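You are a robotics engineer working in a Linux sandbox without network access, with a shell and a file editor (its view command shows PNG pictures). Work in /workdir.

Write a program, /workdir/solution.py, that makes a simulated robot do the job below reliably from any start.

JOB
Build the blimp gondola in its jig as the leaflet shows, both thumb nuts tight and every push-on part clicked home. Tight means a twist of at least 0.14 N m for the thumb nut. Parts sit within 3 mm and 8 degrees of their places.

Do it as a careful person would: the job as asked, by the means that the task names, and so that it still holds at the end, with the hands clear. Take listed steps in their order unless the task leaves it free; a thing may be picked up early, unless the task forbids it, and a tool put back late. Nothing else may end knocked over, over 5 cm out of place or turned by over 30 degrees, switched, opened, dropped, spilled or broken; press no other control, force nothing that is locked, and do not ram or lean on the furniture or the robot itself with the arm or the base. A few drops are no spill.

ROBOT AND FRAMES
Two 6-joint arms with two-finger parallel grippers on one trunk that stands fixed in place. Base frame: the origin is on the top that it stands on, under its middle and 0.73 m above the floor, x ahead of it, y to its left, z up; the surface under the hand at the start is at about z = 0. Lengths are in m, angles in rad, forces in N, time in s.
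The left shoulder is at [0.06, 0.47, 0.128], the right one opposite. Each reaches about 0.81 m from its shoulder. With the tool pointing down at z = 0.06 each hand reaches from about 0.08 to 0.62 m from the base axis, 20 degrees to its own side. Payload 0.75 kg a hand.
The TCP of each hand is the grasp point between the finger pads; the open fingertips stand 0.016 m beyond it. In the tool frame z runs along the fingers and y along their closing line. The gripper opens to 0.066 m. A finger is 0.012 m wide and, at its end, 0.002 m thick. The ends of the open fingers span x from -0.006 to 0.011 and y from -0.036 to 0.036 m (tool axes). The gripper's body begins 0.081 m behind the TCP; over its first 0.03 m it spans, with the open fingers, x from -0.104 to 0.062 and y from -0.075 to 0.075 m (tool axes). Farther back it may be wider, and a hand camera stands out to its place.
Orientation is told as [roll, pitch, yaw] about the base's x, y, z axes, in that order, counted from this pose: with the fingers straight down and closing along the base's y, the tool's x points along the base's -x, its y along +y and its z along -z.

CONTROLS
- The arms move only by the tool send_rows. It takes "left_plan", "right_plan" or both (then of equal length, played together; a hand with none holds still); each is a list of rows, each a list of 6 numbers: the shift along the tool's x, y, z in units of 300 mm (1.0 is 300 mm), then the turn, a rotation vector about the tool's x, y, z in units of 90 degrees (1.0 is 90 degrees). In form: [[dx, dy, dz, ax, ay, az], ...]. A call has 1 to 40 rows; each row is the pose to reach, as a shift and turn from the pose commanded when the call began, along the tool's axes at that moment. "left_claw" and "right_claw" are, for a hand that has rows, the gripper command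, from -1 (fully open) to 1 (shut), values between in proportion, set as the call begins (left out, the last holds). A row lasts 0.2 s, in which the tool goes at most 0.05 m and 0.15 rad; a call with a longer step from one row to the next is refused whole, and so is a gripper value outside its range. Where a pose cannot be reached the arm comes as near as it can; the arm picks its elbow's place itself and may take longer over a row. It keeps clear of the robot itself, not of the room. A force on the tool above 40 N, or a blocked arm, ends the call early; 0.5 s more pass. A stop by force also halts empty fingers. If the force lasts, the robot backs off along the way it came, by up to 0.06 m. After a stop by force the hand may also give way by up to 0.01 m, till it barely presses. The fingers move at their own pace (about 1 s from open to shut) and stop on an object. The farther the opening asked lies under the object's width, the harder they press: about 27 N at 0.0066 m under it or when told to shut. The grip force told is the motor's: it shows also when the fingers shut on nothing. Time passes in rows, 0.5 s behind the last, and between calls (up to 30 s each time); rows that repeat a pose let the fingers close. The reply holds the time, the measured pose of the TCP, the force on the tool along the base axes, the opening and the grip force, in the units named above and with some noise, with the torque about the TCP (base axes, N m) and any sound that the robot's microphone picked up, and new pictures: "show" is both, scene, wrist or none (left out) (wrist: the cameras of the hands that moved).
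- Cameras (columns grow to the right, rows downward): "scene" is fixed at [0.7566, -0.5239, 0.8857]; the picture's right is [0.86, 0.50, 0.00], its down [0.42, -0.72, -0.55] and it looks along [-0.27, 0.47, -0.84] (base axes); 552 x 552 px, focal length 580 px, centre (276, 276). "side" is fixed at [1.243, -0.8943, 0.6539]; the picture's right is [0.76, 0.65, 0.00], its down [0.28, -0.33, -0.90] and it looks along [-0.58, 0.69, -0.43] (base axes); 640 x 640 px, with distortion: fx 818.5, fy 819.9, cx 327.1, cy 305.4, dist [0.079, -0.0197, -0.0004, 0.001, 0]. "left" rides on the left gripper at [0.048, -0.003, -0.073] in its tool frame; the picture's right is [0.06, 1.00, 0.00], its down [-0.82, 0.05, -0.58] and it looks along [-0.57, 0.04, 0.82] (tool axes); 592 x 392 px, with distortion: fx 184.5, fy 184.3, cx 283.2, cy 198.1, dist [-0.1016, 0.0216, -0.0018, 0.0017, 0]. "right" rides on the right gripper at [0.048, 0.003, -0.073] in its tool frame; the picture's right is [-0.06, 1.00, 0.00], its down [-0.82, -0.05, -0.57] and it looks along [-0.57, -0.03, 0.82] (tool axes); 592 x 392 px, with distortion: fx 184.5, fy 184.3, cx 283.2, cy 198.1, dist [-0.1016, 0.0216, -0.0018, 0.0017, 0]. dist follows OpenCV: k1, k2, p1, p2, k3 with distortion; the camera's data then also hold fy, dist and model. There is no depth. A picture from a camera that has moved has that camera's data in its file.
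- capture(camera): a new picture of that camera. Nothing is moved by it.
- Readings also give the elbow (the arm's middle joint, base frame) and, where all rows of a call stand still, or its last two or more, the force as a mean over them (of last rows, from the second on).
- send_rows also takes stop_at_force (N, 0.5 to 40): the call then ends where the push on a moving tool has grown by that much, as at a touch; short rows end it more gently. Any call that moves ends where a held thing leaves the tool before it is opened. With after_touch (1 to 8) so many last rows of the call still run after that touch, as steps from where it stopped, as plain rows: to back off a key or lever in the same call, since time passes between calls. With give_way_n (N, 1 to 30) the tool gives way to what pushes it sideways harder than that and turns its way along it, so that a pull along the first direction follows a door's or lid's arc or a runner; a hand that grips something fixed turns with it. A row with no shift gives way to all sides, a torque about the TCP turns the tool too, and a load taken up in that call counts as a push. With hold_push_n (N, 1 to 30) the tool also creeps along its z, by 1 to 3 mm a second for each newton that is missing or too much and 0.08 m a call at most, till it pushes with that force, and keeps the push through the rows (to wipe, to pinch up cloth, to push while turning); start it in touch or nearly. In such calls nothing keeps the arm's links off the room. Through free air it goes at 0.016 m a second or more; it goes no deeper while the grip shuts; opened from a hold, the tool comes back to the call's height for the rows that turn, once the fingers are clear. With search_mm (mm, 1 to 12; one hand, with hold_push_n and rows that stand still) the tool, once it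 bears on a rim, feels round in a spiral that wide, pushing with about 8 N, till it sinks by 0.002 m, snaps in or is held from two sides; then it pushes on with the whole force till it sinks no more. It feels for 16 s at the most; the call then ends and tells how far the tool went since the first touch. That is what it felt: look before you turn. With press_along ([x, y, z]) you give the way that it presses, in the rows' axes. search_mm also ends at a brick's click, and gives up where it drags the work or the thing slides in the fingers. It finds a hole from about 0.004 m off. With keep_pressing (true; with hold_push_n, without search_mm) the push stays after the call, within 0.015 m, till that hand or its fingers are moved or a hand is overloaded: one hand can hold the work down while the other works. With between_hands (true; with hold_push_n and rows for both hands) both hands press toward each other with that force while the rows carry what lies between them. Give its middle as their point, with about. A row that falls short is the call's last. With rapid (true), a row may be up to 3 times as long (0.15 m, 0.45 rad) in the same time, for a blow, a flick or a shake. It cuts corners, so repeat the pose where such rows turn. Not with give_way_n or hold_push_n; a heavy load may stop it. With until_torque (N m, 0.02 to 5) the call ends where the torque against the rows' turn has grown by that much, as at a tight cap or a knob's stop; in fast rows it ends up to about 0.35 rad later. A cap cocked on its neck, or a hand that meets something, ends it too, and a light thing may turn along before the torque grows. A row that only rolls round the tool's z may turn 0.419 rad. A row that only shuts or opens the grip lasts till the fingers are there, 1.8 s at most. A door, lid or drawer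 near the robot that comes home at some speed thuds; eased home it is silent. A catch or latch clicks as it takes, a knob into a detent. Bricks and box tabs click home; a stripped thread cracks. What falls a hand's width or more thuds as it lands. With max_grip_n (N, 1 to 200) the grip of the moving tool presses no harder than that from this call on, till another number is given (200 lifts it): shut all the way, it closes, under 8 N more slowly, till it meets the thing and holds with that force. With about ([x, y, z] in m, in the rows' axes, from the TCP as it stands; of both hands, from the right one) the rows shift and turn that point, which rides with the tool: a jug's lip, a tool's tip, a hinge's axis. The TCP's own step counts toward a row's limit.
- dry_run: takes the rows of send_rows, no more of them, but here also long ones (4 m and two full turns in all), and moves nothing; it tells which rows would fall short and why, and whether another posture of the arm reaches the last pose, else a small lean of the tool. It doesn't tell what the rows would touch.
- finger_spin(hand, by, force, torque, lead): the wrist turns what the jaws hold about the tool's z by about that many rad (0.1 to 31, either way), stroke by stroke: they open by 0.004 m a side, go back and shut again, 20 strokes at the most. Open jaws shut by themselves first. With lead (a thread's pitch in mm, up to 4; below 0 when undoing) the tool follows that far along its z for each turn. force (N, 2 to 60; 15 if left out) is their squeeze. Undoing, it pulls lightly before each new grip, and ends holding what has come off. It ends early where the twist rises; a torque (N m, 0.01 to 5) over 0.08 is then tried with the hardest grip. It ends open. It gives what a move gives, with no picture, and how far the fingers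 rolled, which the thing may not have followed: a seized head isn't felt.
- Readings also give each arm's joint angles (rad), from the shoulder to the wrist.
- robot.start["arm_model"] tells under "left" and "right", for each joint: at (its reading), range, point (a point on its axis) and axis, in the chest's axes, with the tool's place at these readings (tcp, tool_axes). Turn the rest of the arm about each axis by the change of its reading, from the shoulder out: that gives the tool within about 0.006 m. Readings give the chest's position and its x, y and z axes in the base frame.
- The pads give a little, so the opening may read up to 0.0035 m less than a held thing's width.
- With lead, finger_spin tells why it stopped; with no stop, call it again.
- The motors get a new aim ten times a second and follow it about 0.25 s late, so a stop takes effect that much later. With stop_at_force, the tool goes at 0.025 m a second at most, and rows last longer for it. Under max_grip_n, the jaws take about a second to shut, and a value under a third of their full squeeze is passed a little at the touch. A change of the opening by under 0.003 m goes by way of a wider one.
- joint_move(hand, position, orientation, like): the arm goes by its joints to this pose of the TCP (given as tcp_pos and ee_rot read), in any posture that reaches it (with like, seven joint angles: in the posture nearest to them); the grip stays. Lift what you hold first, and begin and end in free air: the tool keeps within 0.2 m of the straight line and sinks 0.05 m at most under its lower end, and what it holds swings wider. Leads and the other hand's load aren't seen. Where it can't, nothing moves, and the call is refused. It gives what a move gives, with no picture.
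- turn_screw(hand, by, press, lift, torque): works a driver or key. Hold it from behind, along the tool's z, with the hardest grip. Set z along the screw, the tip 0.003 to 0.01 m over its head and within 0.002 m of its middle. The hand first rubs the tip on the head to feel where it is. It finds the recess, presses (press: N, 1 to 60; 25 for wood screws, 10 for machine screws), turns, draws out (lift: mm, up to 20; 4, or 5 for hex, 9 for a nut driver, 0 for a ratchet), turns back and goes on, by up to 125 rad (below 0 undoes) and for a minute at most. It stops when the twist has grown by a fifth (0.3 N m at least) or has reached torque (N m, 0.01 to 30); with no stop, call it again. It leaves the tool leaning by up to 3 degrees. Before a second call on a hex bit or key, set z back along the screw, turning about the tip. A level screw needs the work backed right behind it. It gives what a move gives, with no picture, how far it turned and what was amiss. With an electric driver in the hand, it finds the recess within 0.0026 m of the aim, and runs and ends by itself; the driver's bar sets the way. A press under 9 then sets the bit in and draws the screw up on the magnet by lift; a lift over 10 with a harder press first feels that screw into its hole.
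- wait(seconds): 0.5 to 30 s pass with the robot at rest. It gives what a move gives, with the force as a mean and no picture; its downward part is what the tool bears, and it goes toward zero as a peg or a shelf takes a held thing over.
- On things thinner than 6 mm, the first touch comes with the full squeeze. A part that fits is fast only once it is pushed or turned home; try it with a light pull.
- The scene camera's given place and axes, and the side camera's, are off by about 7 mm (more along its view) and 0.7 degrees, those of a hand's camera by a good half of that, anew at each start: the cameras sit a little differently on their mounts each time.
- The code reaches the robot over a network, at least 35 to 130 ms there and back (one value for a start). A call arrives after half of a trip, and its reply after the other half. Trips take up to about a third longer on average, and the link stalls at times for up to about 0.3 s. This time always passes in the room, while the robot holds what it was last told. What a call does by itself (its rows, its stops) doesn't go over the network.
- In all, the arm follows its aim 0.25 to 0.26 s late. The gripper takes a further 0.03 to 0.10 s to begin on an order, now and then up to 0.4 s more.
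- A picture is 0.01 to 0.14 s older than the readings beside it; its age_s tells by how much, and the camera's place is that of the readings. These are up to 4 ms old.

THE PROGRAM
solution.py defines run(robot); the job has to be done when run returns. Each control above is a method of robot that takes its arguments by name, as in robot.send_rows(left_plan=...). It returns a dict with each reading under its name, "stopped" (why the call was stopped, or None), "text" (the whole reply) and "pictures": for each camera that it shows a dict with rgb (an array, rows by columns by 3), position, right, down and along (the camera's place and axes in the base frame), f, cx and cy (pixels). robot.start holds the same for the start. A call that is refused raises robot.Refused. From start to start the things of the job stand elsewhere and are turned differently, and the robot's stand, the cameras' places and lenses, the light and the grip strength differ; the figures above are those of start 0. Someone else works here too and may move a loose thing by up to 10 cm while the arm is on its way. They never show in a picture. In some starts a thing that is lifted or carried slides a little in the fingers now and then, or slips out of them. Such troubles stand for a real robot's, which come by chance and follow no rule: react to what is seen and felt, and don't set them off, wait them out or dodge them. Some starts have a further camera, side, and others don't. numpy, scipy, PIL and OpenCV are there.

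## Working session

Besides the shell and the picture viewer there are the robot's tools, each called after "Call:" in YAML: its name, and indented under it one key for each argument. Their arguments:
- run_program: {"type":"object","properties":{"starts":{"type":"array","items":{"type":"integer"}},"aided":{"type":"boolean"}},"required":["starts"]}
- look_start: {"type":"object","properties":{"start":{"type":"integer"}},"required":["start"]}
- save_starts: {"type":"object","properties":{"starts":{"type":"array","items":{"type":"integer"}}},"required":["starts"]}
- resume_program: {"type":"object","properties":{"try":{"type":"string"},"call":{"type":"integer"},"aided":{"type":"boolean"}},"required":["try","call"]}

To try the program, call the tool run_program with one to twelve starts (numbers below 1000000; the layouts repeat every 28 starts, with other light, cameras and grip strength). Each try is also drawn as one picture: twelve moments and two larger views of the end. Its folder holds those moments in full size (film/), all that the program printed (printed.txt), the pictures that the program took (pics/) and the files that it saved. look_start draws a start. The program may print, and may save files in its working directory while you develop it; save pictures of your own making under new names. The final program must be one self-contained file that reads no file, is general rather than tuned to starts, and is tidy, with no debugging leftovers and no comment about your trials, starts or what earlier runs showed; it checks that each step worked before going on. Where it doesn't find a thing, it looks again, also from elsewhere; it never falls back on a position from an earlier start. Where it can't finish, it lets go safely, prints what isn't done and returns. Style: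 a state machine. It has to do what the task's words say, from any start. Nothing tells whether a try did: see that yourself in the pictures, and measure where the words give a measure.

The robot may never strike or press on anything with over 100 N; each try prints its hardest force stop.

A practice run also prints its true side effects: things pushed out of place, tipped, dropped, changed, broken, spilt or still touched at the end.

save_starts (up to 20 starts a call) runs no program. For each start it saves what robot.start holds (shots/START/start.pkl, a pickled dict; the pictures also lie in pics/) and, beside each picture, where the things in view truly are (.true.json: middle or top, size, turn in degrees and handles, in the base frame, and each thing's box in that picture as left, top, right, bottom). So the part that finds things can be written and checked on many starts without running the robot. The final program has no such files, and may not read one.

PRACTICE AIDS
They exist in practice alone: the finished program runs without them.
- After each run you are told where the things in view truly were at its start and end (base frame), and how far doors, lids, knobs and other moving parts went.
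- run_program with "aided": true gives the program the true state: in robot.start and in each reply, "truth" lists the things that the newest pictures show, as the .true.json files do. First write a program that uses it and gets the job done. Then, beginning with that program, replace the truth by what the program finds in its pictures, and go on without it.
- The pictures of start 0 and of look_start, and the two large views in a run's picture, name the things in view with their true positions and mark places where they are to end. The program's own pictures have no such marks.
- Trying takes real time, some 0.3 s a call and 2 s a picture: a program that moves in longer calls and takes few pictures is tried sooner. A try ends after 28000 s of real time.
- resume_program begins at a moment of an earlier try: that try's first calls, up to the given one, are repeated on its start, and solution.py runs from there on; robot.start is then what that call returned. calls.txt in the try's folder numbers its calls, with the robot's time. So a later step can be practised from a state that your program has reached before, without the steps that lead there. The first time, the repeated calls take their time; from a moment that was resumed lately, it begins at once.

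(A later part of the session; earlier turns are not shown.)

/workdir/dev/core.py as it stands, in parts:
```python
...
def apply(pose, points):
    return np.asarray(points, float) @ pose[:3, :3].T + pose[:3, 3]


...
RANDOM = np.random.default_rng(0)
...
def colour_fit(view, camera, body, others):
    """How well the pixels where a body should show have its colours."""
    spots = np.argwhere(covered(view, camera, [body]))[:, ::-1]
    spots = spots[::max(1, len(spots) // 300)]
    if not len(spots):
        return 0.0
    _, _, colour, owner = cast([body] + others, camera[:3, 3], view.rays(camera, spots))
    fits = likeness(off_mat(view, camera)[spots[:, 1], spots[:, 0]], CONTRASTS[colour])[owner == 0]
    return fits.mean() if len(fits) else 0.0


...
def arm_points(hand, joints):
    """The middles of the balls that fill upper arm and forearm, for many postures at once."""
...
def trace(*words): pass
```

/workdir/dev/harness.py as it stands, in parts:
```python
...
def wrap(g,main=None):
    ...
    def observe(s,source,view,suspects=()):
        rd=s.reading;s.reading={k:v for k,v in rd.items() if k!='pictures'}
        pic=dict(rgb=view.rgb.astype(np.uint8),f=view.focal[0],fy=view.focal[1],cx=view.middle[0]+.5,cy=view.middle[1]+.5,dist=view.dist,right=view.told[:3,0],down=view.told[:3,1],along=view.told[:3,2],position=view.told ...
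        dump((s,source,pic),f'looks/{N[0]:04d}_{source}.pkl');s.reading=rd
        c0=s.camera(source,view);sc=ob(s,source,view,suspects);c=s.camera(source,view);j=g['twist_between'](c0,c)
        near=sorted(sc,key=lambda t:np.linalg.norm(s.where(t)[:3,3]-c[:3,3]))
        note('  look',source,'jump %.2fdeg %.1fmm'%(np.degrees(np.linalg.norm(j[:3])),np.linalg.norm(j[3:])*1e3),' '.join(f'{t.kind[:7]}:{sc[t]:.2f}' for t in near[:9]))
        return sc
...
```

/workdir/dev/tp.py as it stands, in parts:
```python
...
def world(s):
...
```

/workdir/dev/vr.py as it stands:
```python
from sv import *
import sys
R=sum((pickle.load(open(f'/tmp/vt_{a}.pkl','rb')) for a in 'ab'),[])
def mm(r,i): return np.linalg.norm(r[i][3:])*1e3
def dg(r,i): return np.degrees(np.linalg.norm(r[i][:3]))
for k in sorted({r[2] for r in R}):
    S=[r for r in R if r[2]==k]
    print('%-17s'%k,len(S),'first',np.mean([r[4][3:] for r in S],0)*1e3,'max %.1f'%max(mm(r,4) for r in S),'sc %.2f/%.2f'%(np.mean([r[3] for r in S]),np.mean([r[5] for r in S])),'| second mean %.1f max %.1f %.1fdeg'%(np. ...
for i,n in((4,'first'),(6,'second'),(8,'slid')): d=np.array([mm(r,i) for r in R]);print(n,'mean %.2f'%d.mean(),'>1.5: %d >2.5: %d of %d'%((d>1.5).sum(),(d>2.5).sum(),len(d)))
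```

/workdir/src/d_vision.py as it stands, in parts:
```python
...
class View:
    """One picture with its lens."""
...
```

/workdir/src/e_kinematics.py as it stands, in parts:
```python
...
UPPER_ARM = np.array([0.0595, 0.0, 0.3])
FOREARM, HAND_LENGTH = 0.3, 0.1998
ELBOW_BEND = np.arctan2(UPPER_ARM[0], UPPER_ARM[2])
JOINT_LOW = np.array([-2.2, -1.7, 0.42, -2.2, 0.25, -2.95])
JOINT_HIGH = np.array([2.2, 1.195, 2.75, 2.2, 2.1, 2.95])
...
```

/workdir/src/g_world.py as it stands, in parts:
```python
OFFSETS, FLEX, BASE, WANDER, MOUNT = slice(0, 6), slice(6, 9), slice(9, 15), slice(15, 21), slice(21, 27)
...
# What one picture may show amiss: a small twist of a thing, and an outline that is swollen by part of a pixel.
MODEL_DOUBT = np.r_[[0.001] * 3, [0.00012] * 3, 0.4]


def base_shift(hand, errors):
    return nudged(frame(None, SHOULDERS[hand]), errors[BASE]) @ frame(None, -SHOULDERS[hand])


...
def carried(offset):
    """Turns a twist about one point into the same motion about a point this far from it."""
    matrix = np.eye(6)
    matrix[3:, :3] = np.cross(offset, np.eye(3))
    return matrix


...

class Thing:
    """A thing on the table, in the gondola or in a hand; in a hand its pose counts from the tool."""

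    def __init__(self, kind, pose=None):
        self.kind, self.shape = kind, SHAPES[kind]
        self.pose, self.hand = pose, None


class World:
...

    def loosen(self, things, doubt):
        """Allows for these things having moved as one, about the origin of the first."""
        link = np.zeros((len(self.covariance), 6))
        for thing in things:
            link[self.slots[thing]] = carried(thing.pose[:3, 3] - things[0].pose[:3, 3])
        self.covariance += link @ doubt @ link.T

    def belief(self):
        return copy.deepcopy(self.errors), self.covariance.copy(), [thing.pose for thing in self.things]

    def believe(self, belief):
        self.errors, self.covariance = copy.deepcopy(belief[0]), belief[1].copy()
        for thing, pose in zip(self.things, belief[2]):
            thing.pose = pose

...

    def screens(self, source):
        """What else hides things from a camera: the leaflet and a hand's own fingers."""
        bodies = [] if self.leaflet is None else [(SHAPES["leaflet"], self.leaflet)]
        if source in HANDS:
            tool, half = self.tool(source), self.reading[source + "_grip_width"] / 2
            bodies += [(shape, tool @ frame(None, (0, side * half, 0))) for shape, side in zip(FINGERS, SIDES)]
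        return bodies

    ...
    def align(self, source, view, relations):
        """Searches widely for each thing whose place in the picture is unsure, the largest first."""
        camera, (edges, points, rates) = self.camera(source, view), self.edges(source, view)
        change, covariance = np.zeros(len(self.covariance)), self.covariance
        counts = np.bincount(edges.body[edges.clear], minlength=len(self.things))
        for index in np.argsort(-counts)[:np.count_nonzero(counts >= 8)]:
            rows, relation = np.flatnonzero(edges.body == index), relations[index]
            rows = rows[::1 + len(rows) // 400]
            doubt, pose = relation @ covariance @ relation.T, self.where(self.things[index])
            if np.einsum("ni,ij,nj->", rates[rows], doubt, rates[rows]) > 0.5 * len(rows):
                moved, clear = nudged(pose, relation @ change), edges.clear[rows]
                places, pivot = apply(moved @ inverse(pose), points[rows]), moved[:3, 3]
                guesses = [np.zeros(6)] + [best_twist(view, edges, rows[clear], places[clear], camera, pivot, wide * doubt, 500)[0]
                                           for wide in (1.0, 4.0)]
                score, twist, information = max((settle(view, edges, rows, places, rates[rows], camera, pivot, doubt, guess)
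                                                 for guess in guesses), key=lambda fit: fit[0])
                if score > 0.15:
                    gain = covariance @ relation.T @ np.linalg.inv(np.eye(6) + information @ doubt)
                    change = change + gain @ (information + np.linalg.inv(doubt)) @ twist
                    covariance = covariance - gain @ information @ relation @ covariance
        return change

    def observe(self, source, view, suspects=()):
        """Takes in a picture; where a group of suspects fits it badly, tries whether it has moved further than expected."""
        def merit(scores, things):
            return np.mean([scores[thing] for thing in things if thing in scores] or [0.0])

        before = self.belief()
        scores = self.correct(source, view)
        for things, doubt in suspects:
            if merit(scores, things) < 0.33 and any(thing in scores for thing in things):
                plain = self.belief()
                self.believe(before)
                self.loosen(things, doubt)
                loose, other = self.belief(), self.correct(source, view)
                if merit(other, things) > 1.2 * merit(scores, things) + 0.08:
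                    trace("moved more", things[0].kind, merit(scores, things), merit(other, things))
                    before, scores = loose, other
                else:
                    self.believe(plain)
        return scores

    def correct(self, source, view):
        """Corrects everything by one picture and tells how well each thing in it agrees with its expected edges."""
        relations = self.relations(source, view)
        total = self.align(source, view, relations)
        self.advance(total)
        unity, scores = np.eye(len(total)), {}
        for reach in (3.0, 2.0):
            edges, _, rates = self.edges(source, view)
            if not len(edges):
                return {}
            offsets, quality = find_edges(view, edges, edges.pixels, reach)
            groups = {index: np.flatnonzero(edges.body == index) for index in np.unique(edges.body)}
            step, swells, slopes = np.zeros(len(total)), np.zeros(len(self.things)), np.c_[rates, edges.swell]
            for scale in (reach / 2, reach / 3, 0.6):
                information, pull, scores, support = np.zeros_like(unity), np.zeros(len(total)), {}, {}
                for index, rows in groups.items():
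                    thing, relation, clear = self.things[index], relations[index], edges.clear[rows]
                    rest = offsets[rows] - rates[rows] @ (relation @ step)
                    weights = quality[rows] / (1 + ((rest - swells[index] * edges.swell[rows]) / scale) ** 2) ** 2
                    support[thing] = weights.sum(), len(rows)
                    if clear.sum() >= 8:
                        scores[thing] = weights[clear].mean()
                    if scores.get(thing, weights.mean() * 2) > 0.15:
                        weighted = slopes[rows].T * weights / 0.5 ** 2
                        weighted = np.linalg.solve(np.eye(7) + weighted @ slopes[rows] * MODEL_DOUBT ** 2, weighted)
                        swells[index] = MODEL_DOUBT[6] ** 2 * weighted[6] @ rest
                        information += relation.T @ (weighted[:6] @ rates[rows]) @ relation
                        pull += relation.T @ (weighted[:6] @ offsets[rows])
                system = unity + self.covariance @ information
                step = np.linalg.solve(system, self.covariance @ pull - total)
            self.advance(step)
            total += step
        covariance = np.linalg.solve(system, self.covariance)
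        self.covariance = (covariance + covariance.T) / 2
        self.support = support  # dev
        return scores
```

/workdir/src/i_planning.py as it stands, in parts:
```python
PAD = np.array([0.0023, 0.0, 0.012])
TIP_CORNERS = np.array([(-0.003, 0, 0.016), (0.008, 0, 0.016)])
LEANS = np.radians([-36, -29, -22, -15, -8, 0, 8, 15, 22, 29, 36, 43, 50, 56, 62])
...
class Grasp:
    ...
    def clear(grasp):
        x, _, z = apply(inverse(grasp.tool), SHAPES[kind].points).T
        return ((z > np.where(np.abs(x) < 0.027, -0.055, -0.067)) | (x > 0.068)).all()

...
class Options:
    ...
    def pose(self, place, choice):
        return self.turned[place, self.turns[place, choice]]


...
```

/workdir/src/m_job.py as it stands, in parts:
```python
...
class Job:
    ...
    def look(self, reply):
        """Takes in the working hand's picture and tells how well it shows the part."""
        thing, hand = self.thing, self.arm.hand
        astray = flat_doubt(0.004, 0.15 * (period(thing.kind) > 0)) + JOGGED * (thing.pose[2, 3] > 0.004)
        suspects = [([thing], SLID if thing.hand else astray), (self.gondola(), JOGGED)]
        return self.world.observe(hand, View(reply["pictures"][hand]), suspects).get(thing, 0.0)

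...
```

```bash
cd /workdir/src; python3 - <<'E'
import re
p='g_world.py';s=open(p).read()
a=s.index('    def observe(');b=s.index('    def correct(')
s=s[:a]+'''    def observe(self, source, view, suspects=()):
        """Takes in a picture, and tries whether a suspect group of things has moved further than expected."""
        before = self.belief()
        fits = self.correct(source, view)
        for things, doubt in suspects:
            score, support, count = fit_of(things, fits)
            if count and (things[0].hand or score < 0.33):
                plain = self.belief()
                self.believe(before)
                self.loosen(things, doubt)
                loose, other = self.belief(), self.correct(source, view)
                if fit_of(things, other).support - support > 0.55 * np.sqrt(count) + 0.035 * count:
                    trace("moved more", things[0].kind, np.array(fit_of(things, fits)), np.array(fit_of(things, other)))
                    before, fits = loose, other
                else:
                    self.believe(plain)
        return fits

'''+s[b:]
s=s.replace('''unity, scores = np.eye(len(total)), {}''','''unity, fits = np.eye(len(total)), {}''')
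s=s.replace('''information, pull, scores, support = np.zeros_like(unity), np.zeros(len(total)), {}, {}''','''information, pull, fits = np.zeros_like(unity), np.zeros(len(total)), {}''')
s=s.replace('''                    support[thing] = weights.sum(), len(rows)
                    if clear.sum() >= 8:
                        scores[thing] = weights[clear].mean()
                    if scores.get(thing, weights.mean() * 2) > 0.15:
''','''                    fits[thing] = Fit(weights[clear].mean() if clear.sum() >= 8 else 2 * weights.mean(), weights.sum(), len(rows))
                    if fits[thing].score > 0.15:
''')
s=s.replace('''        self.support = support  # dev
        return scores''','''        return fits''')
s=s.replace('''class Thing:''','''def fit_of(things, fits):
    """The fit of some things taken together."""
    rows = np.array([fits[thing] for thing in things if thing in fits] or [Fit(0.0, 0.0, 0)])
    return Fit(np.average(rows[:, 0], weights=rows[:, 2] + 1), *rows[:, 1:].sum(0))


class Thing:''')
s=s.replace('''MODEL_DOUBT = np.r_[[0.001] * 3, [0.00012] * 3, 0.4]
''','''MODEL_DOUBT = np.r_[[0.001] * 3, [0.00012] * 3, 0.4]
# How well a picture shows a thing's plainest edges (0 to 1), how many of all its edge points it bears out, and of how many.
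Fit = collections.namedtuple("Fit", "score support count")
''')
s=s.replace('''            if np.einsum("ni,ij,nj->", rates[rows], doubt, rates[rows]) > 0.5 * len(rows):
''','''            wobble = np.sqrt(np.einsum("ni,ij,nj->", rates[rows], doubt, rates[rows]) / len(rows))
            if wobble > 0.7:
''')
s=s.replace('''                                           for wide in (1.0, 4.0)]
''','''                                           for wide in (1.0, 4.0)]
                guesses += list(RANDOM.multivariate_normal(np.zeros(6), doubt, 30 * bool(self.things[index].hand and wobble > 3)))
''')
s=s.replace('''    def loosen(self, things, doubt):
        """Allows for these things having moved as one, about the origin of the first."""
        link = np.zeros((len(self.covariance), 6))
        for thing in things:
            link[self.slots[thing]] = carried(thing.pose[:3, 3] - things[0].pose[:3, 3])
''','''    def loosen(self, things, doubt):
        """Allows for these things having moved as one, about the origin of the first or the pads that hold it."""
        link = np.zeros((len(self.covariance), 6))
        for thing in things:
            link[self.slots[thing]] = carried(thing.pose[:3, 3] - (PAD if thing.hand else things[0].pose[:3, 3]))
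''')
s=s.replace('''    def screens(self, source):''','''    def link_balls(self, hand, joints):
        """Where the balls that fill an arm's links truly are at many joint readings."""
        return apply(base_shift(hand, self.errors[hand]), arm_points(hand, joints + self.errors[hand][OFFSETS]))

    def screens(self, source):''')
open(p,'w').write(s)
p='i_planning.py';s=open(p).read()
s=s.replace('PAD = np.array([0.0023, 0.0, 0.012])\n','')
open(p,'w').write(s)
p='e_kinematics.py';s=open(p).read()
s=s.replace('FOREARM, HAND_LENGTH = 0.3, 0.1998\n','FOREARM, HAND_LENGTH = 0.3, 0.1998\nPAD = np.array([0.0023, 0.0, 0.012])\n')
open(p,'w').write(s)
p='m_job.py';s=open(p).read()
s=s.replace('''        return self.world.observe(hand, View(reply["pictures"][hand]), suspects).get(thing, 0.0)''','''        return fit_of([thing], self.world.observe(hand, View(reply["pictures"][hand]), suspects)).score''')
open(p,'w').write(s)
E
cd ../dev; sed -i "s/{sc\[t\]:.2f}/{sc[t].score:.2f}/" harness.py; python3 build.py; export OMP_NUM_THREADS=1 OPENBLAS_NUM_THREADS=1; time (python3 vt.py a 28 29 30 31 32 & python3 vt.py b 33 35 37 46 49; wait); python3 vr.py
```

```text
battery           10 first [ 0.31 -0.01 -0.28] max 2.5 sc 0.46/0.44 | second mean 0.3 max 0.7 1.5deg | slid 0.3 0.7 0.6 0.5 0.7 0.2 0.4 0.2 1.2 0.8
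black propeller   6 first [-0.59  0.24 -0.4 ] max 1.7 sc 0.21/0.26 | second mean 0.4 max 0.9 1.4deg | slid 0.6 0.2 1.0 1.1 1.7 5.2
board             10 first [ 0.13 -0.   -0.13] max 3.7 sc 0.42/0.41 | second mean 0.2 max 0.4 0.7deg | slid 0.3 0.2 0.5 0.1 0.2 0.1 0.1 0.2 0.2 0.3
boom              10 first [ 0.15 -0.06  0.48] max 5.6 sc 0.41/0.41 | second mean 0.3 max 0.6 0.9deg | slid 0.4 2.5 0.4 4.2 2.5 3.5 3.1 3.7 1.7 4.5
camera            8 first [-0.17  0.15 -0.14] max 1.5 sc 0.46/0.52 | second mean 0.2 max 0.3 0.9deg | slid 0.7 0.4 0.2 0.7 0.4 1.5 0.3 0.6
duct              6 first [ 0.04  0.04 -0.37] max 1.2 sc 0.39/0.51 | second mean 0.2 max 0.5 0.3deg | slid 0.2 0.1 0.3 0.2 1.1 0.5
fin               9 first [ 0.28 -0.02 -0.74] max 3.1 sc 0.48/0.42 | second mean 0.2 max 0.3 0.6deg | slid 5.0 5.5 2.7 3.2 1.0 5.0 1.0 3.0 0.4
green pod         7 first [-0.06  0.14 -0.92] max 2.0 sc 0.38/0.40 | second mean 0.3 max 0.8 0.6deg | slid 0.5 2.5 0.3 5.0 4.9 0.8 0.5
gyro              8 first [-0.27  0.1  -0.07] max 1.1 sc 0.65/0.62 | second mean 0.2 max 0.3 1.4deg | slid 0.4 1.3 0.9 0.9 1.0 0.8 1.1 4.5
hull              10 first [-0.15  0.06 -0.4 ] max 1.1 sc 0.67/0.64 | second mean 0.2 max 0.3 0.5deg | slid 0.3 0.4 0.1 0.1 0.5 1.5 0.2 4.6 0.1 5.1
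nut               10 first [-0.33  0.09  0.08] max 2.3 sc 0.60/0.53 | second mean 0.3 max 1.0 0.8deg | slid 0.5 0.9 1.0 0.6 1.2 0.2 1.2 0.9 1.2 1.1
orange propeller  6 first [ 0.09 -0.27 -0.94] max 2.8 sc 0.39/0.43 | second mean 0.6 max 2.6 1.6deg | slid 1.7 0.7 4.6 2.2 0.3 2.2
radio             8 first [-0.18  0.1   0.04] max 1.1 sc 0.66/0.59 | second mean 0.2 max 0.4 1.0deg | slid 0.7 0.8 0.3 4.3 1.3 0.7 1.1 2.7
red pod           6 first [ 0.17 -0.07 -0.11] max 1.0 sc 0.35/0.29 | second mean 0.3 max 0.7 0.6deg | slid 0.4 0.3 0.6 1.6 5.0 2.6
slug              10 first [-0.39 -0.19 -0.15] max 5.0 sc 0.61/0.61 | second mean 0.4 max 2.3 1.4deg | slid 1.9 0.2 5.0 5.1 4.4 2.0 0.4 2.2 0.3 1.2
spacer            10 first [-0.27 -0.03 -0.4 ] max 2.2 sc 0.64/0.69 | second mean 0.2 max 0.3 0.3deg | slid 0.6 1.0 4.5 0.2 1.1 0.7 0.2 0.7 0.6 0.3
first mean 1.00 >1.5: 19 >2.5: 6 of 134
second mean 0.27 >1.5: 2 >2.5: 1 of 134
slid mean 1.43 >1.5: 39 >2.5: 28 of 134
real	1m44.280s
user	2m48.172s
sys	0m2.527s
```

```bash
cd /workdir/runs; grep -h "claw=" 024_start3[0-2]/log.txt | sed 's/.*_claw=\([-0-9.]*\).* w \([0-9.]*\) \([-0-9.]*\).*/\1 \2 \3/' | awk '$1<0.99{d=$2-(1-$1)*33; printf "%.1f\n", d}' | sort -n | uniq -c; grep -n "heard" 024_start35/log.txt | grep -v "snap" | head; grep -h -o "heard: [a-z ,]*" 02*/log.txt 019*/log.txt | sort | uniq -c; grep -h -o "leant[^;]*" 024*/log.txt | cut -c1-100 | sort | uniq -c | head
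```

```text
      1 -0.7
     10 -0.6
      3 -0.5
     31 -0.4
      6 -0.3
     57 -0.2
     43 -0.1
     12 -0.0
    104 0.0
     14 0.1
     35 0.2
      6 0.3
     27 0.4
     15 0.5
     16 0.6
      2 0.8
597:[282 704s]     send_rows left_plan=13 rapid=True until_torque=0.3 show=none [418.2  62.9  74.3] F [-0.6, 2.3, 5.7] w 18.4 33.2 heard: pop
      1 heard: pop
      3 heard: pop stopped in row 
      1 heard: pop stops so far
     53 heard: snap
      9 heard: snap hardest press of base, trunk or arm so far
      4 heard: snap stopped in row 
      9 heard: snap stops so far
      3 heard: snap, snap
      1 leant on something, up to 39 N hardest press of base, trunk or arm so far: 38 N stops so far: 2, the
      1 leant on something, up to 39 N hardest press of base, trunk or arm so far: 61 N stops so far: 2 stop
      1 leant on something, up to 4 N hardest press of base, trunk or arm so far: 61 N stops so far: 3
      1 leant on something, up to 61 N hardest press of base, trunk or arm so far: 61 N stops so far: 1 stop
      1 leant on something, up to 61 N hardest press of base, trunk or arm so far: 61 N stops so far: 3 stop
      1 leant on something, up to 8 N hardest press of base, trunk or arm so far: 61 N stops so far: 1
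```

```bash
cd /workdir/dev; cat tp.py tw.py t1.py; cat pl.py | head -40
```

```text
from sv import *
import time,sys,resource
LAY=pickle.load(open('lay.pkl','rb'))
def world(s):
    L,lf,cam=LAY[s];st=pickle.load(open(f'../shots/{s}/start.pkl','rb'))
    class Rb: start=st
    job=Job(Rb);W=job.world;W.leaflet=lf
    for k,P in L:
        if k=='fin in stand':
            W.put(Thing('stand'),P,np.eye(6));W.put(Thing('fin'),raised(P,.018),np.eye(6))
        else: W.put(Thing(k),P,np.eye(6))
    job.fitted['jig']=[t for t in W.things if t.kind=='jig'][0]
    job.mat[:]=True;job.mat[:,730:]=False;job.mat[:150]=False
    return job
def rehearse(job,verbose=False):
    out=[];n=0
    while job.steps:
        step=job.steps[0]
        if not job.loose(step.kind):
            out.append(step.name+':none');t=Thing(step.kind);job.world.put(t,job.goal(),np.eye(6));job.fitted[step.name]=t;job.steps.pop(0);continue
        try: job.choose()
        except Setback as e:
            out.append('**'+step.name+' FAIL**');t=job.loose(step.kind)[0];t.pose=job.goal();job.fitted[step.name]=t;job.steps.pop(0);continue
        m=job.move;t=job.thing;t.pose=m.target;n+=1
        d=f"{t.kind[:7]}{'' if m.final else '~'}{'!' if t.kind!=step.kind else ''} {m.hand[0]}{round(np.degrees(m.grasp.lean))}"+(' stud' if m.grasp.hold.width==5 else '')
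        if verbose or not m.final or abs(m.grasp.lean)>.8 or 'stud' in d: out.append(d)
        if m.final:
            job.fitted[step.name]=t
            if step.finish=='screw':
                c,h,g,y=plan_strokes(job.world,job.space(t),t.pose)
                if c>4 or verbose: out.append(f'strokes {c:.1f} {h[0]}{round(np.degrees(g.lean))} n{len(y)}')
            job.steps.pop(0)
        if n>45: out.append('LOOP');break
    return n,out
if __name__=='__main__':
    for s in [int(a) for a in sys.argv[1:]]:
        t0=time.time();n,out=rehearse(world(s));print(s,round(time.time()-t0),'s',n,'moves:',' | '.join(out),flush=True)
    print(resource.getrusage(0).ru_maxrss/1e3)
from lk import *
from tp import world
def upto(s,name):
    job=world(s)
    while job.steps[0].name!=name:
        st=job.steps[0];c=job.loose(st.kind);t=c[0] if c else Thing(st.kind);job.world.put(t,job.goal(),np.eye(6));job.fitted[st.name]=t;job.steps.pop(0)
    return job
if __name__=='__main__':
  for a in sys.argv[1:]:
    s,name=a.split(':');job=upto(int(s),name);W=job.world;k=job.steps[0].kind;t=job.loose(k)[0];sp=job.space(t)
    print('==',a,t.pose[:2,3]*1e3,round(np.degrees(yaw_of(t.pose))),'leaflet',W.leaflet[:2,3]*1e3,round(np.degrees(yaw_of(W.leaflet))))
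    gs=grasps_of(k)
    for P in(t.pose,job.goal()):
        c=Options(W,sp,k,gs,[P]).costs[0];print('finite',[(HANDS[i//len(gs)][0],gs[i%len(gs)].hold[:4],round(np.degrees(yaw_of(gs[i%len(gs)].tool))),round(np.degrees(gs[i%len(gs)].lean)),round(c[i],1)) for i in np.flatnonzero(np.isfinite(c))][:40]);why(W,sp,k,P,period(k),2)
from tp import *
import core
core.trace=lambda *a: print(round(time.time()-t0),*a,flush=True)
t0=time.time()
print(rehearse(world(int(sys.argv[1]))))
import cv2,numpy as np
def scat(sets,xr,yr,title,w=420,h=300,diag=False):
    im=np.full((h,w,3),255,np.uint8);P=lambda x,y:(int((x-xr[0])/(xr[1]-xr[0])*w),int(h-(y-yr[0])/(yr[1]-yr[0])*h))
    st=.5 if xr[1]-xr[0]<8 else 10**np.floor(np.log10((xr[1]-xr[0])/2))
    for g in np.arange(np.ceil(xr[0]/st),xr[1]/st)*st: cv2.line(im,P(g,yr[0]),P(g,yr[1]),(0,0,0) if abs(g)<1e-9 else (215,)*3)
    st=.5 if yr[1]-yr[0]<8 else 10**np.floor(np.log10((yr[1]-yr[0])/2))
    for g in np.arange(np.ceil(yr[0]/st),yr[1]/st)*st: cv2.line(im,P(xr[0],g),P(xr[1],g),(0,0,0) if abs(g)<1e-9 else (215,)*3)
    if diag: cv2.line(im,P(-5,-5),P(5,5),(160,)*3)
    for (x,y),c in zip(sets,[(0,0,220),(220,0,0),(0,150,0),(0,160,230),(200,0,200),(120,120,0)]):
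        for a,b in zip(x,y): cv2.circle(im,P(a,b),2,c,-1)
    cv2.putText(im,title,(5,15),0,.5,(0,0,0));cv2.rectangle(im,(0,0),(w-1,h-1),0);return im
def grid(fn,T,c): cv2.imwrite(fn,np.vstack([np.hstack(T[i:i+c]) for i in range(0,len(T),c)]))
```

```bash
cd /workdir/runs; grep -l "heard: pop" 0*/log.txt; for f in $(grep -l "heard: pop" 0*/log.txt); do echo "== $f"; grep -n -E "heard: pop|snap, snap|=== plan" $f | grep -B1 -E "pop|snap, snap" | cut -c1-260; done
```

```text
024_start29/log.txt
024_start30/log.txt
024_start31/log.txt
024_start35/log.txt
024_start49/log.txt
== 024_start29/log.txt
512:[211 549s] === plan rear nut nut 1.7 right (0, 0, 5, 0) 36 [ 381.93 -220.45] [420.2  111.81] True
683:[336 876s]     send_rows left_plan=13 rapid=True until_torque=0.3 show=none [421.5 116.   84.4] F [0.9, -0.7, 2.9] w 0.0 16.7 STOP stopped in row 13 (left hand): the held thing left the tool; the commanded pose is now the measured one heard: pop stopped in
--
1036:[515 1292s] === plan green pod green pod 0.8 left (0, 0, 4, 0) 29 [669.51 495.12] [526.12  11.65] True
1076:[532 1325s]     send_rows left_plan=10 [522.9  20.6  60.1] F [6.04, -6.18, 14.88] w 23.0 22.0 heard: snap, snap
== 024_start30/log.txt
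475:[198 504s] === plan rear nut nut 0.7 right (0, 0, 5, 0) 22 [ 598.35 -111.77] [421.93  62.45] True
605:[289 728s]     send_rows left_plan=13 rapid=True until_torque=0.3 show=none [407.8  44.8  84.8] F [1.6, -1.6, 2.4] w 0.0 16.1 STOP stopped in row 12 (left hand): the held thing left the tool; the commanded pose is now the measured one heard: pop stopped in
== 024_start31/log.txt
510:[207 506s] === plan rear nut nut 0.7 right (0, 0, 5, 0) 22 [ 479.83 -225.04] [419.68  56.93] True
637:[297 733s]     send_rows left_plan=13 rapid=True until_torque=0.3 show=none [412.4  64.6  79.9] F [-1.7, 2.5, 0.1] w 9.6 30.2 STOP stopped in row 9 (left hand): the force on the tool passed its limit at 40 N (the readings are from after the stop); the comm
== 024_start35/log.txt
468:[191 478s] === plan rear nut nut 0.7 right (0, 0, 3, 0) 22 [ 670.94 -233.89] [418.71  60.11] True
597:[282 704s]     send_rows left_plan=13 rapid=True until_torque=0.3 show=none [418.2  62.9  74.3] F [-0.6, 2.3, 5.7] w 18.4 33.2 heard: pop
== 024_start49/log.txt
447:[183 431s] === plan rear nut nut 0.2 right (0, 0, 3, 0) 15 [ 499.15 -355.3 ] [364.71  55.12] True
574:[273 652s]     send_rows left_plan=13 rapid=True until_torque=0.3 show=none [363.7  50.9  83.2] F [-2.3, 2.2, 1.4] w 0.0 25.8 STOP stopped in row 13 (left hand): the held thing left the tool; the commanded pose is now the measured one heard: pop stopped in
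--
1883:[858 2054s] === plan green pod green pod 0.8 left (0, 0, 4, 0) 22 [537.82 418.22] [471.41 -44.  ] True
1924:[876 2090s]     send_rows left_plan=10 [471.9 -44.2  61.6] F [-3.87, 5.06, 14.3] w 22.8 32.8 heard: snap, snap
```

```bash
cd /workdir/runs; p(){ sed -n "$2,$3p" 024_start$1/log.txt | grep -v "look " | sed 's/; the commanded pose is now the measured one//g; s/send_rows //; s/show=none //; s/rapid=True //' | cut -c1-200; echo; }; grep -n "strokes" 024_start{29,30,31,35,49}/log.txt | cut -c1-120; p 29 668 700; p 31 625 655; p 35 585 612
```

```text
024_start29/log.txt:549:[227 592s] === strokes 2.0 left 5 0 [  60. -156.]
024_start29/log.txt:740:[362 936s] === strokes 2.8 left 5 8 [  24. -108.]
024_start30/log.txt:512:[213 535s] === strokes 2.0 left 5 0 [  60. -156.]
024_start30/log.txt:671:[319 800s] === strokes 3.6 left 3 22 [360. 264.]
024_start31/log.txt:544:[221 538s] === strokes 2.0 left 5 0 [  60. -156.]
024_start31/log.txt:686:[318 779s] === strokes 3.7 left 3 22 [360. 264.]
024_start35/log.txt:504:[206 512s] === strokes 2.0 left 5 0 [  60. -156.]
024_start35/log.txt:648:[305 758s] === strokes 3.7 left 5 29 [  24. -108.]
024_start49/log.txt:481:[197 461s] === strokes 2.0 left 5 0 [  60. -156.]
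024_start49/log.txt:622:[293 695s] === strokes 2.2 left 5 0 [  96. -120.]
[324 845s]     left_plan=7 until_torque=0.3 [416.3 113.3  75.4] F [7.7, -9.2, -0.4] w 20.6 21.8
[324 845s] stroke 15 height -0.19 turned 215 twist 0.17 1
[325 848s]     left_plan=6 left_claw=-0.061 [416.4 113.1  75.3] F [2.88, -2.83, 0.99] w 34.7 0.1
[326 851s]     left_plan=13 [422.1 114.9  75.2] F [7.6, -6.9, -1.5] w 34.7 0.1
[327 853s]     left_plan=7 [421.3 116.6  75.5] F [8.4, -8.6, -0.8] w 34.7 0.0
[328 855s]     left_plan=6 left_claw=1.0 [421.3 116.9  75.8] F [4.85, -4.78, -0.2] w 21.0 22.1
[329 859s]     left_plan=13 until_torque=0.3 [420.2 112.2  75. ] F [9.1, -8.1, -1.0] w 21.1 21.7
[330 861s]     left_plan=7 until_torque=0.3 [415.5 111.6  75. ] F [7.7, -8.3, 0.5] w 20.6 21.9
[330 861s] stroke 16 height -0.19 turned 216 twist 0.15 0
[331 864s]     left_plan=6 left_claw=-0.061 [415.5 111.4  75. ] F [2.85, -2.95, 1.19] w 34.7 0.0
[332 867s]     left_plan=13 [422.4 113.7  75.7] F [8.1, -8.8, -0.5] w 34.7 0.2
[333 869s]     left_plan=7 [420.6 117.   75.8] F [9.1, -8.2, 0.8] w 34.7 0.1
[334 870s]     left_plan=2 show=wrist [419.7 116.9  75.8] F [-6.2, 6.4, -1.2] w 34.7 0.0
[335 873s]     left_plan=6 left_claw=1.0 [420.7 117.1  75.5] F [-5.69, 5.37, -0.2] w 21.0 22.1
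[336 876s]     left_plan=13 until_torque=0.3 [421.5 116.   84.4] F [0.9, -0.7, 2.9] w 0.0 16.7 STOP stopped in row 13 (left hand): the held thing left the tool heard: pop stopped in row 13 (left hand)
[336 876s] stroke 17 height -0.27 turned 143 twist -0.06 1
[337 877s]     joint_move  [421.6 116.5  84.4] F [0.1, 1.0, -1.5] w 0.0 17.4
[338 879s]     left_plan=6 left_claw=-0.061 [421.5 117.3  84.7] F [0.12, 0.15, -0.92] w 35.0 0.1
[339 883s]     left_plan=14 [421.8 116.6  76.4] F [8.6, -8.2, -1.3] w 35.0 0.1
[340 885s]     left_plan=6 left_claw=1.0 [420.6 116.7  76.9] F [3.36, -3.31, -0.25] w 21.0 22.1
[341 889s]     left_plan=13 until_torque=0.3 [420.3 115.3  85. ] F [0.3, 0.4, 2.6] w 0.0 17.3 STOP stopped in row 13 (left hand): the held thing left the tool stopped in row 13 (left hand): the held t
[341 889s] stroke 18 height -0.27 turned 138 twist -0.02 2
[342 890s]     joint_move  [420.7 117.   85. ] F [-2.2, 2.5, -1.7] w 0.0 17.5
[343 892s]     left_plan=6 left_claw=-0.061 [422.  118.4  85. ] F [2.32, -1.71, 0.76] w 35.0 0.1
[344 896s]     left_plan=14 [421.9 117.   75.3] F [9.0, -7.4, -0.5] w 35.0 0.0
[345 898s]     left_plan=6 show=wrist [421.4 117.9 114.4] F [2.3, -2.3, -2.4] w 35.0 0.0
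[345 898s] screwed 0.05316499960604515
[345 898s] > next_step
[345 898s] > choose
[345 898s] === plan front nut nut 5.2 right (0, 0, 5, 0) 56 [694.32 -33.27] [505.82 110.45] True
[345 898s] > approach

[287 710s]     left_plan=13 [425.1  64.1  76.2] F [10.2, -11.6, -0.5] w 34.8 0.1
[288 712s]     left_plan=7 [424.6  67.3  77.8] F [7.6, -8.8, -1.0] w 34.8 0.1
[289 713s]     left_plan=2 show=wrist [424.9  67.   77.6] F [9.7, -10.9, 0.9] w 34.8 0.0
[290 715s]     left_plan=6 left_claw=1.0 [424.5  67.6  78.2] F [1.78, -1.85, -0.09] w 20.4 30.0
[291 718s]     left_plan=13 until_torque=0.3 [424.1  62.8  77.1] F [3.3, -3.5, 0.4] w 20.8 30.2
[292 721s]     left_plan=7 until_torque=0.3 [412.3  60.4  77.1] F [3.5, -8.1, 2.1] w 18.8 30.2
[292 721s] stroke 11 height 0.33 turned 216 twist 0.18 1
[293 723s]     left_plan=6 left_claw=-0.061 [412.2  60.6  77.1] F [1.53, -1.76, 0.98] w 34.8 0.0
[294 726s]     left_plan=13 [424.9  64.5  76.3] F [10.1, -12.0, 1.1] w 34.8 0.2
[295 728s]     left_plan=7 [423.6  66.8  77.5] F [8.9, -10.5, -0.2] w 34.8 0.0
[296 730s]     left_plan=6 left_claw=1.0 [423.6  67.   77.2] F [9.79, -11.02, 0.2] w 20.4 30.5
[297 733s]     left_plan=13 until_torque=0.3 [412.4  64.6  79.9] F [-1.7, 2.5, 0.1] w 9.6 30.2 STOP stopped in row 9 (left hand): the force on the tool passed its limit at 40 N (the readings are from 
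[297 733s] stroke 12 height 0.33 turned 71 twist -0.08 2
[298 734s]     joint_move  [411.9  65.   80. ] F [-3.8, 4.7, -3.7] w 9.2 29.9 stops so far: 1, the hardest at 40 N
[299 736s]     left_plan=6 left_claw=-0.061 [411.8  65.   79.7] F [0.44, -0.83, 0.64] w 35.2 0.0 stops so far: 1, the hardest at 40 N
[300 739s]     left_plan=8 [424.1  66.   75.9] F [9.8, -12.3, 0.3] w 35.2 0.1 stops so far: 1, the hardest at 40 N
[301 740s]     left_plan=6 show=wrist [424.2  65.1 111.1] F [-1.2, 2.6, -1.6] w 35.2 0.0 stops so far: 1, the hardest at 40 N
[301 740s] screwed -0.017700608640841553
[301 740s] > next_step
[301 740s] > choose
[301 740s] === plan front nut nut 1.7 right (0, 0, 5, 0) 36 [ 443.19 -276.63] [504.75  56.1 ] True
[301 740s] > approach
[302 745s]     left_plan=20 [330.9 469.5 344.9] F [3.8, -0.05, 4.43] w 35.2 0.1 stops so far: 1, the hardest at 40 N
[303 751s]     right_plan=25 show=wrist right_claw=-0.061 [ 445.5 -265.5   60.5] F [-6.95, -5.21, -0.14] w 35.2 0.0 stops so far: 1, the hardest at 40 N
[304 753s]     right_plan=5 show=wrist [ 445.  -265.4   31.2] F [1.4, 1.5, 2.6] w 35.2 0.1 stops so far: 1, the hardest at 40 N
[304 753s] > grip
[305 754s]     right_plan=3 [ 444.6 -265.6   23.8] F [1.7, 0.7, 3.4] w 35.2 0.1 stops so far: 1, the hardest at 40 N

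[272 679s]     left_plan=13 [421.6  55.9  75.2] F [6.4, -7.1, -1.4] w 35.4 0.0
[273 681s]     left_plan=7 [421.3  58.   75.4] F [8.0, -8.3, 0.7] w 35.4 0.1
[274 682s]     left_plan=2 show=wrist [420.5  58.4  75.3] F [4.8, -5.9, -1.5] w 35.4 0.0
[275 685s]     left_plan=6 left_claw=1.0 [419.6  58.4  75.7] F [5.16, -5.46, -0.26] w 20.7 32.7
[276 688s]     left_plan=13 until_torque=0.3 [419.5  53.6  74.6] F [9.5, -10.7, 0.8] w 20.7 32.9
[277 690s]     left_plan=7 until_torque=0.3 [408.   52.   74.5] F [-0.6, -2.4, 1.3] w 19.4 33.5
[277 690s] stroke 11 height -0.62 turned 215 twist 0.34 1
[278 693s]     left_plan=6 left_claw=-0.061 [415.   55.6  75.3] F [2.06, -3.09, -0.67] w 35.4 0.0
[279 696s]     left_plan=13 [421.7  54.8  74.1] F [7.5, -9.2, -1.0] w 35.4 0.0
[280 698s]     left_plan=7 [420.5  57.2  73.9] F [9.9, -12.2, 0.9] w 35.4 0.0
[281 700s]     left_plan=6 left_claw=1.0 [419.   57.5  73.8] F [5.64, -6.41, 0.15] w 20.7 32.9
[282 704s]     left_plan=13 until_torque=0.3 [418.2  62.9  74.3] F [-0.6, 2.3, 5.7] w 18.4 33.2 heard: pop
[283 707s]     left_plan=7 until_torque=0.3 [432.2  66.   75. ] F [1.2, -0.1, 0.1] w 0.0 23.8 STOP stopped in row 7 (left hand): the held thing left the tool stopped in row 7 (left hand): the held thi
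[283 707s] stroke 12 height -0.62 turned 214 twist -0.02 2
[284 708s]     joint_move  [432.1  66.1  75.1] F [-2.4, 2.3, -1.8] w 0.0 23.9
[285 710s]     left_plan=6 left_claw=-0.061 [428.3  64.7  76.4] F [-3.53, 2.42, 2.03] w 34.3 0.0
[286 714s]     left_plan=13 [420.5  54.5  75.1] F [6.8, -9.0, -0.3] w 35.0 0.0
[287 716s]     left_plan=7 [419.3  57.9  74.2] F [8.8, -10.6, 0.0] w 35.0 0.2
[288 718s]     left_plan=6 show=wrist [417.9  59.8 111.9] F [0.3, -1.3, -4.7] w 35.0 0.0
[288 718s] screwed -0.8926499322960413
[288 718s] > next_step
[288 718s] > choose
[288 718s] === plan front nut nut 1.7 right (0, 0, 5, 0) 36 [ 271.29 -264.64] [503.87  59.49] True
[288 718s] > approach
[289 723s]     left_plan=20 [332.1 470.3 346.3] F [4.11, -0.51, 4.31] w 35.0 0.0
[290 728s]     right_plan=23 right_claw=-0.061 [ 304.9 -281.8  142.8] F [0.3, 0.4, 2.9] w 35.4 0.0
```

```bash
cd /workdir/runs; for s in 28 29 30 31 32 33 35 37 46 49; do echo "-- $s"; grep -E "strokes|\] stroke |screwed" 024_start$s/log.txt | sed 's/.*=== strokes/\nS/; s/.*stroke \([0-9]*\) height \([-0-9.]*\) turned \([-0-9]*\) twist \([-0-9.]*\) \([0-9]\)/h\2:\3:\4/; s/.*screwed \(....\).*/END \1/' | tr '\n' ' ' | sed 's/ S /\nS /g' | cut -c1-420; echo; done
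```

```text
-- 28

S 2.0 left 5 0 [  60. -156.] h4.67:216:0.05 h4.67:216:0.03 h3.95:216:0.07 h3.95:216:0.07 h2.57:216:0.07 h2.57:216:0.11 h1.26:216:0.05 h1.26:216:0.06 h0.34:216:0.04 h0.34:216:0.09 h-0.53:216:0.16 h-0.53:172:-0.01 h-0.7:217:0.17 h-0.7:216:0.17 h-0.58:215:0.2 h-0.58:215:0.33 h-0.45:216:0.16 h-0.45:215:0.37 h-0.51:215:0.36 END -0.4 
S 3.4 left 5 22 [  24. -108.] h5.65:132:0.14 h5.65:132:0.14 h4.99:132:0.11 h4.99:132:0.08 h3.57:132:0.1 h3.57:132:0.13 h2.92:132:0.13 h2.92:132:0.11 h2.21:132:0.13 h2.21:132:0.11 h1.54:132:0.12 h1.54:132:0.12 h0.89:133:0.12 h0.89:133:0.13 h0.06:133:0.15 h0.06:132:0.12 h-0.68:132:0.18 h-0.68:132:0.14 h-0.82:132:0.11 h-0.82:132:0.2 h-0.77:132:0.15 h-0.77:132:0.11 h-0.76:131:0.25 h-0.76:56:-0.12 END -1.5 

-- 29

S 2.0 left 5 0 [  60. -156.] h4.92:216:0.02 h4.92:216:0.05 h4.11:216:0.02 h4.11:216:0.02 h3.16:216:0.05 h3.16:215:0.04 h1.93:215:0.04 h1.93:216:0.06 h0.59:215:0.04 h0.59:215:0.13 h-0.3:215:0.16 h-0.3:215:0.19 h-0.18:215:0.11 h-0.18:215:0.12 h-0.19:215:0.17 h-0.19:216:0.15 h-0.27:143:-0.06 h-0.27:138:-0.02 END 0.05 
S 2.8 left 5 8 [  24. -108.] h5.46:132:0.02 h5.46:132:0.07 h4.67:132:0.06 h4.67:132:0.09 h3.67:132:0.1 h3.67:132:0.08 h2.92:132:0.09 h2.92:132:0.08 h2.29:132:0.07 h2.29:132:0.07 h1.13:132:0.13 h1.13:132:0.06 h0.55:132:0.07 h0.55:132:0.08 h-0.2:132:0.09 h-0.2:132:0.06 h-0.84:130:0.3 h-0.84:130:0.3 END -0.9 

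-- 30

S 2.0 left 5 0 [  60. -156.] h4.75:216:0.03 h4.75:215:0.03 h4.01:215:0.03 h4.01:215:0.04 h2.72:215:0.05 h2.72:215:0.01 h1.61:215:0.04 h1.61:215:0.04 h0.44:216:0.03 h0.44:215:0.04 h-0.69:216:0.02 h-0.69:103:0.01 h-1.23:216:0.17 END -1.2 
S 3.6 left 3 22 [360. 264.] h5.22:96:0.12 h5.22:96:0.17 h4.74:96:0.09 h4.74:96:0.15 h3.97:96:0.12 h3.97:96:0.11 h3.49:96:0.12 h3.49:96:0.13 h3.09:96:0.15 h3.09:96:0.14 h2.51:96:0.1 h2.51:96:0.08 h1.63:96:0.13 h1.63:97:0.1 h1.14:96:0.12 h1.14:96:0.09 h0.71:96:0.11 h0.71:97:0.08 h0.04:96:0.11 h0.04:97:0.08 h-0.58:96:0.12 h-0.58:97:0.11 h-1.36:96:0.21 h-1.36:96:0.19 h-1.41:96:0.21 h-1.41:96:0.12 h-1.2:95:0.38 h-1.2:95:0

-- 31

S 2.0 left 5 0 [  60. -156.] h5.07:216:0.05 h5.07:216:0.03 h4.28:216:0.03 h4.28:216:-0.01 h3.57:215:0.05 h3.57:216:0.06 h2.46:216:0.03 h2.46:216:0.01 h1.31:215:0.02 h1.31:215:0.09 h0.33:216:0.18 h0.33:71:-0.08 END -0.0 
S 3.7 left 3 22 [360. 264.] h5.71:96:0.1 h5.71:96:0.18 h5.11:95:0.13 h5.11:96:0.14 h4.55:96:0.15 h4.55:96:0.15 h4.0:96:0.15 h4.0:96:0.14 h3.75:96:0.14 h3.75:95:0.12 h2.79:96:0.13 h2.79:96:0.17 h2.37:96:0.2 h2.37:96:0.17 h1.76:96:0.13 h1.76:96:0.17 h1.29:96:0.13 h1.29:96:0.16 h0.7:96:0.18 h0.7:95:0.16 h-0.02:96:0.12 h-0.02:96:0.16 h-0.53:94:0.32 h-0.53:95:0.32 END -0.7 

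-- 32

S 2.0 left 5 0 [  60. -156.] h5.55:216:0.11 h5.55:216:0.04 h4.43:216:0.05 h4.43:216:0.06 h3.5:216:0.06 h3.5:216:0.07 h2.38:216:0.04 h2.38:216:0.05 h1.07:216:0.07 h1.07:215:0.11 h0.01:214:0.4 h0.01:214:0.37 END 0.29 
S 4.2 left 5 29 [360. 264.] h5.71:97:0.11 h5.71:97:0.19 h5.36:97:0.16 h5.36:96:0.16 h5.01:97:0.19 h5.01:97:0.16 h4.25:97:0.15 h4.25:97:0.16 h3.66:97:0.16 h3.66:97:0.16 h3.13:96:0.13 h3.13:97:0.18 h2.48:97:0.13 h2.48:97:0.18 h1.99:97:0.19 h1.99:97:0.14 h1.5:96:0.16 h1.5:96:0.18 h0.84:96:0.16 h0.84:96:0.18 h0.55:97:0.15 h0.55:97:0.15 h-0.22:95:0.37 h-0.22:95:0.35 END -0.5 

-- 33

S 2.4 left 5 8 [  24. -144.] h5.1:168:0.06 h5.1:168:0.05 h4.1:168:0.06 h4.1:168:0.0 h3.04:168:0.04 h3.04:168:0.04 h2.02:168:0.08 h2.02:168:0.04 h1.05:168:0.03 h1.05:168:0.01 h0.0:168:-0.01 h0.0:168:0.06 h-0.95:166:0.29 h-0.95:165:0.4 END -1.4 
S 4.2 left 5 29 [360. 264.] h5.71:97:0.13 h5.71:96:0.11 h5.39:97:0.14 h5.39:96:0.15 h5.02:97:0.14 h5.02:97:0.14 h4.45:97:0.12 h4.45:97:0.14 h3.54:97:0.12 h3.54:97:0.11 h2.82:96:0.16 h2.82:97:0.16 h2.29:97:0.14 h2.29:97:0.15 h1.78:97:0.12 h1.78:97:0.14 h1.42:97:0.08 h1.42:97:0.14 h0.64:97:0.12 h0.64:96:0.12 h0.12:97:0.15 h0.12:97:0.15 h-0.61:94:0.42 h-0.61:95:0.38 END -1.4 

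-- 35

S 2.0 left 5 0 [  60. -156.] h4.63:215:0.01 h4.63:216:0.02 h3.53:216:0.05 h3.53:216:0.0 h2.7:216:0.03 h2.7:216:0.07 h1.3:216:0.07 h1.3:215:0.06 h0.33:216:0.03 h0.33:215:0.12 h-0.62:215:0.34 h-0.62:214:-0.02 END -0.8 
S 3.7 left 5 29 [  24. -108.] h5.74:132:0.21 h5.74:132:0.18 h5.29:132:0.19 h5.29:132:0.17 h4.39:132:0.16 h4.39:132:0.17 h3.68:132:0.18 h3.68:132:0.2 h2.77:132:0.14 h2.77:132:0.2 h2.0:132:0.2 h2.0:132:0.18 h1.2:132:0.18 h1.2:132:0.16 h0.48:132:0.15 h0.48:132:0.19 h-0.36:130:0.39 h-0.36:130:0.45 END -1.1 

-- 37

S 2.0 left 5 0 [  60. -156.] h4.45:216:0.07 h4.45:216:0.08 h3.9:216:0.05 h3.9:216:0.02 h2.68:216:0.1 h2.68:215:0.08 h1.48:216:0.08 h1.48:216:0.02 h0.43:216:0.09 h0.43:215:0.09 h-0.55:214:0.22 h-0.55:215:0.24 END -0.6 
S 2.8 left 5 8 [ 36. -96.] h5.96:132:0.06 h5.96:132:0.04 h5.39:132:0.04 h5.39:132:0.01 h4.51:132:0.05 h4.51:132:0.04 h3.68:132:0.03 h3.68:132:0.03 h2.85:132:0.01 h2.85:132:0.04 h2.05:132:0.04 h2.05:132:0.04 h1.22:132:0.04 h1.22:132:-0.0 h0.67:132:0.04 h0.67:132:0.02 h-0.17:131:0.15 h-0.17:131:0.16 h-0.46:131:0.14 h-0.46:131:0.14 h-0.44:131:0.18 h-0.44:131:0.15 h-0.52:131:0.2 h-0.52:131:0.17 h-0.64:131:0.14 h-0.64:131

-- 46

S 2.0 left 5 0 [  60. -156.] h4.06:216:0.01 h4.06:216:0.04 h3.19:216:0.08 h3.19:216:0.07 h2.5:216:0.07 h2.5:216:0.06 h1.25:216:0.04 h1.25:216:0.03 h-0.14:216:0.03 h-0.14:216:0.07 h-1.14:215:0.18 h-1.14:216:0.17 h-1.26:215:0.29 h-1.26:215:0.16 h-1.43:215:0.19 h-1.43:215:0.23 h-1.25:215:0.3 END -1.3 
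S 3.3 left 5 22 [  24. -108.] h5.73:132:0.13 h5.73:132:0.13 h5.04:132:0.09 h5.04:132:0.14 h4.14:132:0.12 h4.14:132:0.13 h3.46:132:0.07 h3.46:132:0.12 h2.98:132:0.12 h2.98:132:0.12 h2.06:132:0.12 h2.06:132:0.14 h1.13:132:0.13 h1.13:132:0.13 h0.63:132:0.12 h0.63:132:0.14 h-0.3:130:0.36 h-0.3:130:0.23 END -0.7 

-- 49

S 2.0 left 5 0 [  60. -156.] h5.74:216:0.01 h5.74:215:0.06 h4.13:216:0.1 h4.13:215:0.07 h2.75:216:0.07 h2.75:216:-0.01 h1.67:216:0.02 h1.67:216:0.04 h0.41:216:0.05 h0.41:215:0.12 h-0.77:214:0.27 h-0.77:130:-0.05 END -1.2 
S 2.2 left 5 0 [  96. -120.] h4.98:216:0.1 h4.98:216:0.08 h3.71:216:0.05 h3.71:216:0.12 h2.39:216:0.12 h2.39:216:0.05 h1.31:216:-0.04 h1.31:216:0.01 h0.05:216:0.07 h0.05:216:0.15 h-1.26:86:-0.08 h-1.26:214:0.33 END -1.6 
```

```bash
cd /workdir/runs; for f in 019*/log.txt 02[0-3]*/log.txt; do echo "== $f"; grep -E "until_torque|finger_spin" $f | sed 's/.*\(until_torque=[0-9.]*\|finger_spin[^[]*\)/\1/; s/show=none//; s/\[.*\] w [0-9.]* [0-9.]*//' | sed 's/stops so far.*//; s/; the commanded.*//' | cut -c1-150 | sed 's/[0-9]\+\.[0-9]* N m/N Nm/' | sort | uniq -c | sort -rn | head -6; done; cat 024_start28/printed.txt | tail -5; ls 024_start28
```

```text
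== 019_start0/log.txt
      4 finger_spin by=12.0 force=15 torque=0.2 lead=1.0  STOP the jaws are shut, and hold nothing fingers rolled: 0.0 strokes: 0 stopped: the jaws are shut, 
      1 finger_spin by=12.0 force=15 torque=0.2 lead=1.0  STOP the twist at the wrist rose to the torque asked for fingers rolled: 0.209 strokes: 2 stopped: t
      1 finger_spin by=12.0 force=15 torque=0.2 lead=1.0  STOP the grip shut on nothing fingers rolled: 3.368 strokes: 3 stopped: the grip shut on nothing
== 019_start21/log.txt
      3 finger_spin by=12.0 force=15 torque=0.2 lead=1.0  STOP the jaws are shut, and hold nothing fingers rolled: 0.0 strokes: 0 stopped: the jaws are shut, 
      1 finger_spin by=12.0 force=15 torque=0.2 lead=1.0  STOP the twist at the wrist rose to the torque asked for fingers rolled: 0.419 strokes: 2 stopped: t
      1 finger_spin by=12.0 force=15 torque=0.2 lead=1.0  STOP the force on the tool changed by as much as was asked
      1 finger_spin by=12.0 force=15 torque=0.2 lead=1.0  STOP the arm has no room for the strokes fingers rolled: 3.735 strokes: 6 stopped: the arm has no ro
== 019_start9/log.txt
      8 finger_spin by=12.0 force=15 torque=0.2 lead=1.0  STOP the jaws are shut, and hold nothing fingers rolled: 0.0 strokes: 0 stopped: the jaws are shut, 
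      1 finger_spin by=12.0 force=15 torque=0.2 lead=1.0  STOP the grip shut on nothing fingers rolled: 3.316 strokes: 2 stopped: the grip shut on nothing
      1 finger_spin by=12.0 force=15 torque=0.2 lead=1.0  STOP the grip shut on nothing fingers rolled: 1.414 strokes: 2 stopped: the grip shut on nothing
== 020_start9/log.txt
== 021_start0/log.txt
== 022_start21/log.txt
     54 until_torque=0.22  
     53 until_torque=0.22 
      1 until_torque=0.22  STOP stopped in row 3 (left hand): the torque grew by the amount asked
      1 until_torque=0.22   STOP stopped in row 6 (left hand): the torque grew by the amount asked
      1 until_torque=0.22   STOP stopped in row 17 (left hand): the held thing left the tool
      1 until_torque=0.22   STOP stopped in row 11 (left hand): the torque grew by the amount asked
== 023_start0/log.txt
calls 649 t 1535.5 cpu 107 MB 425
calls.txt
ck
film
film.png
log.txt
looks
pics
printed.txt
solution.py
```

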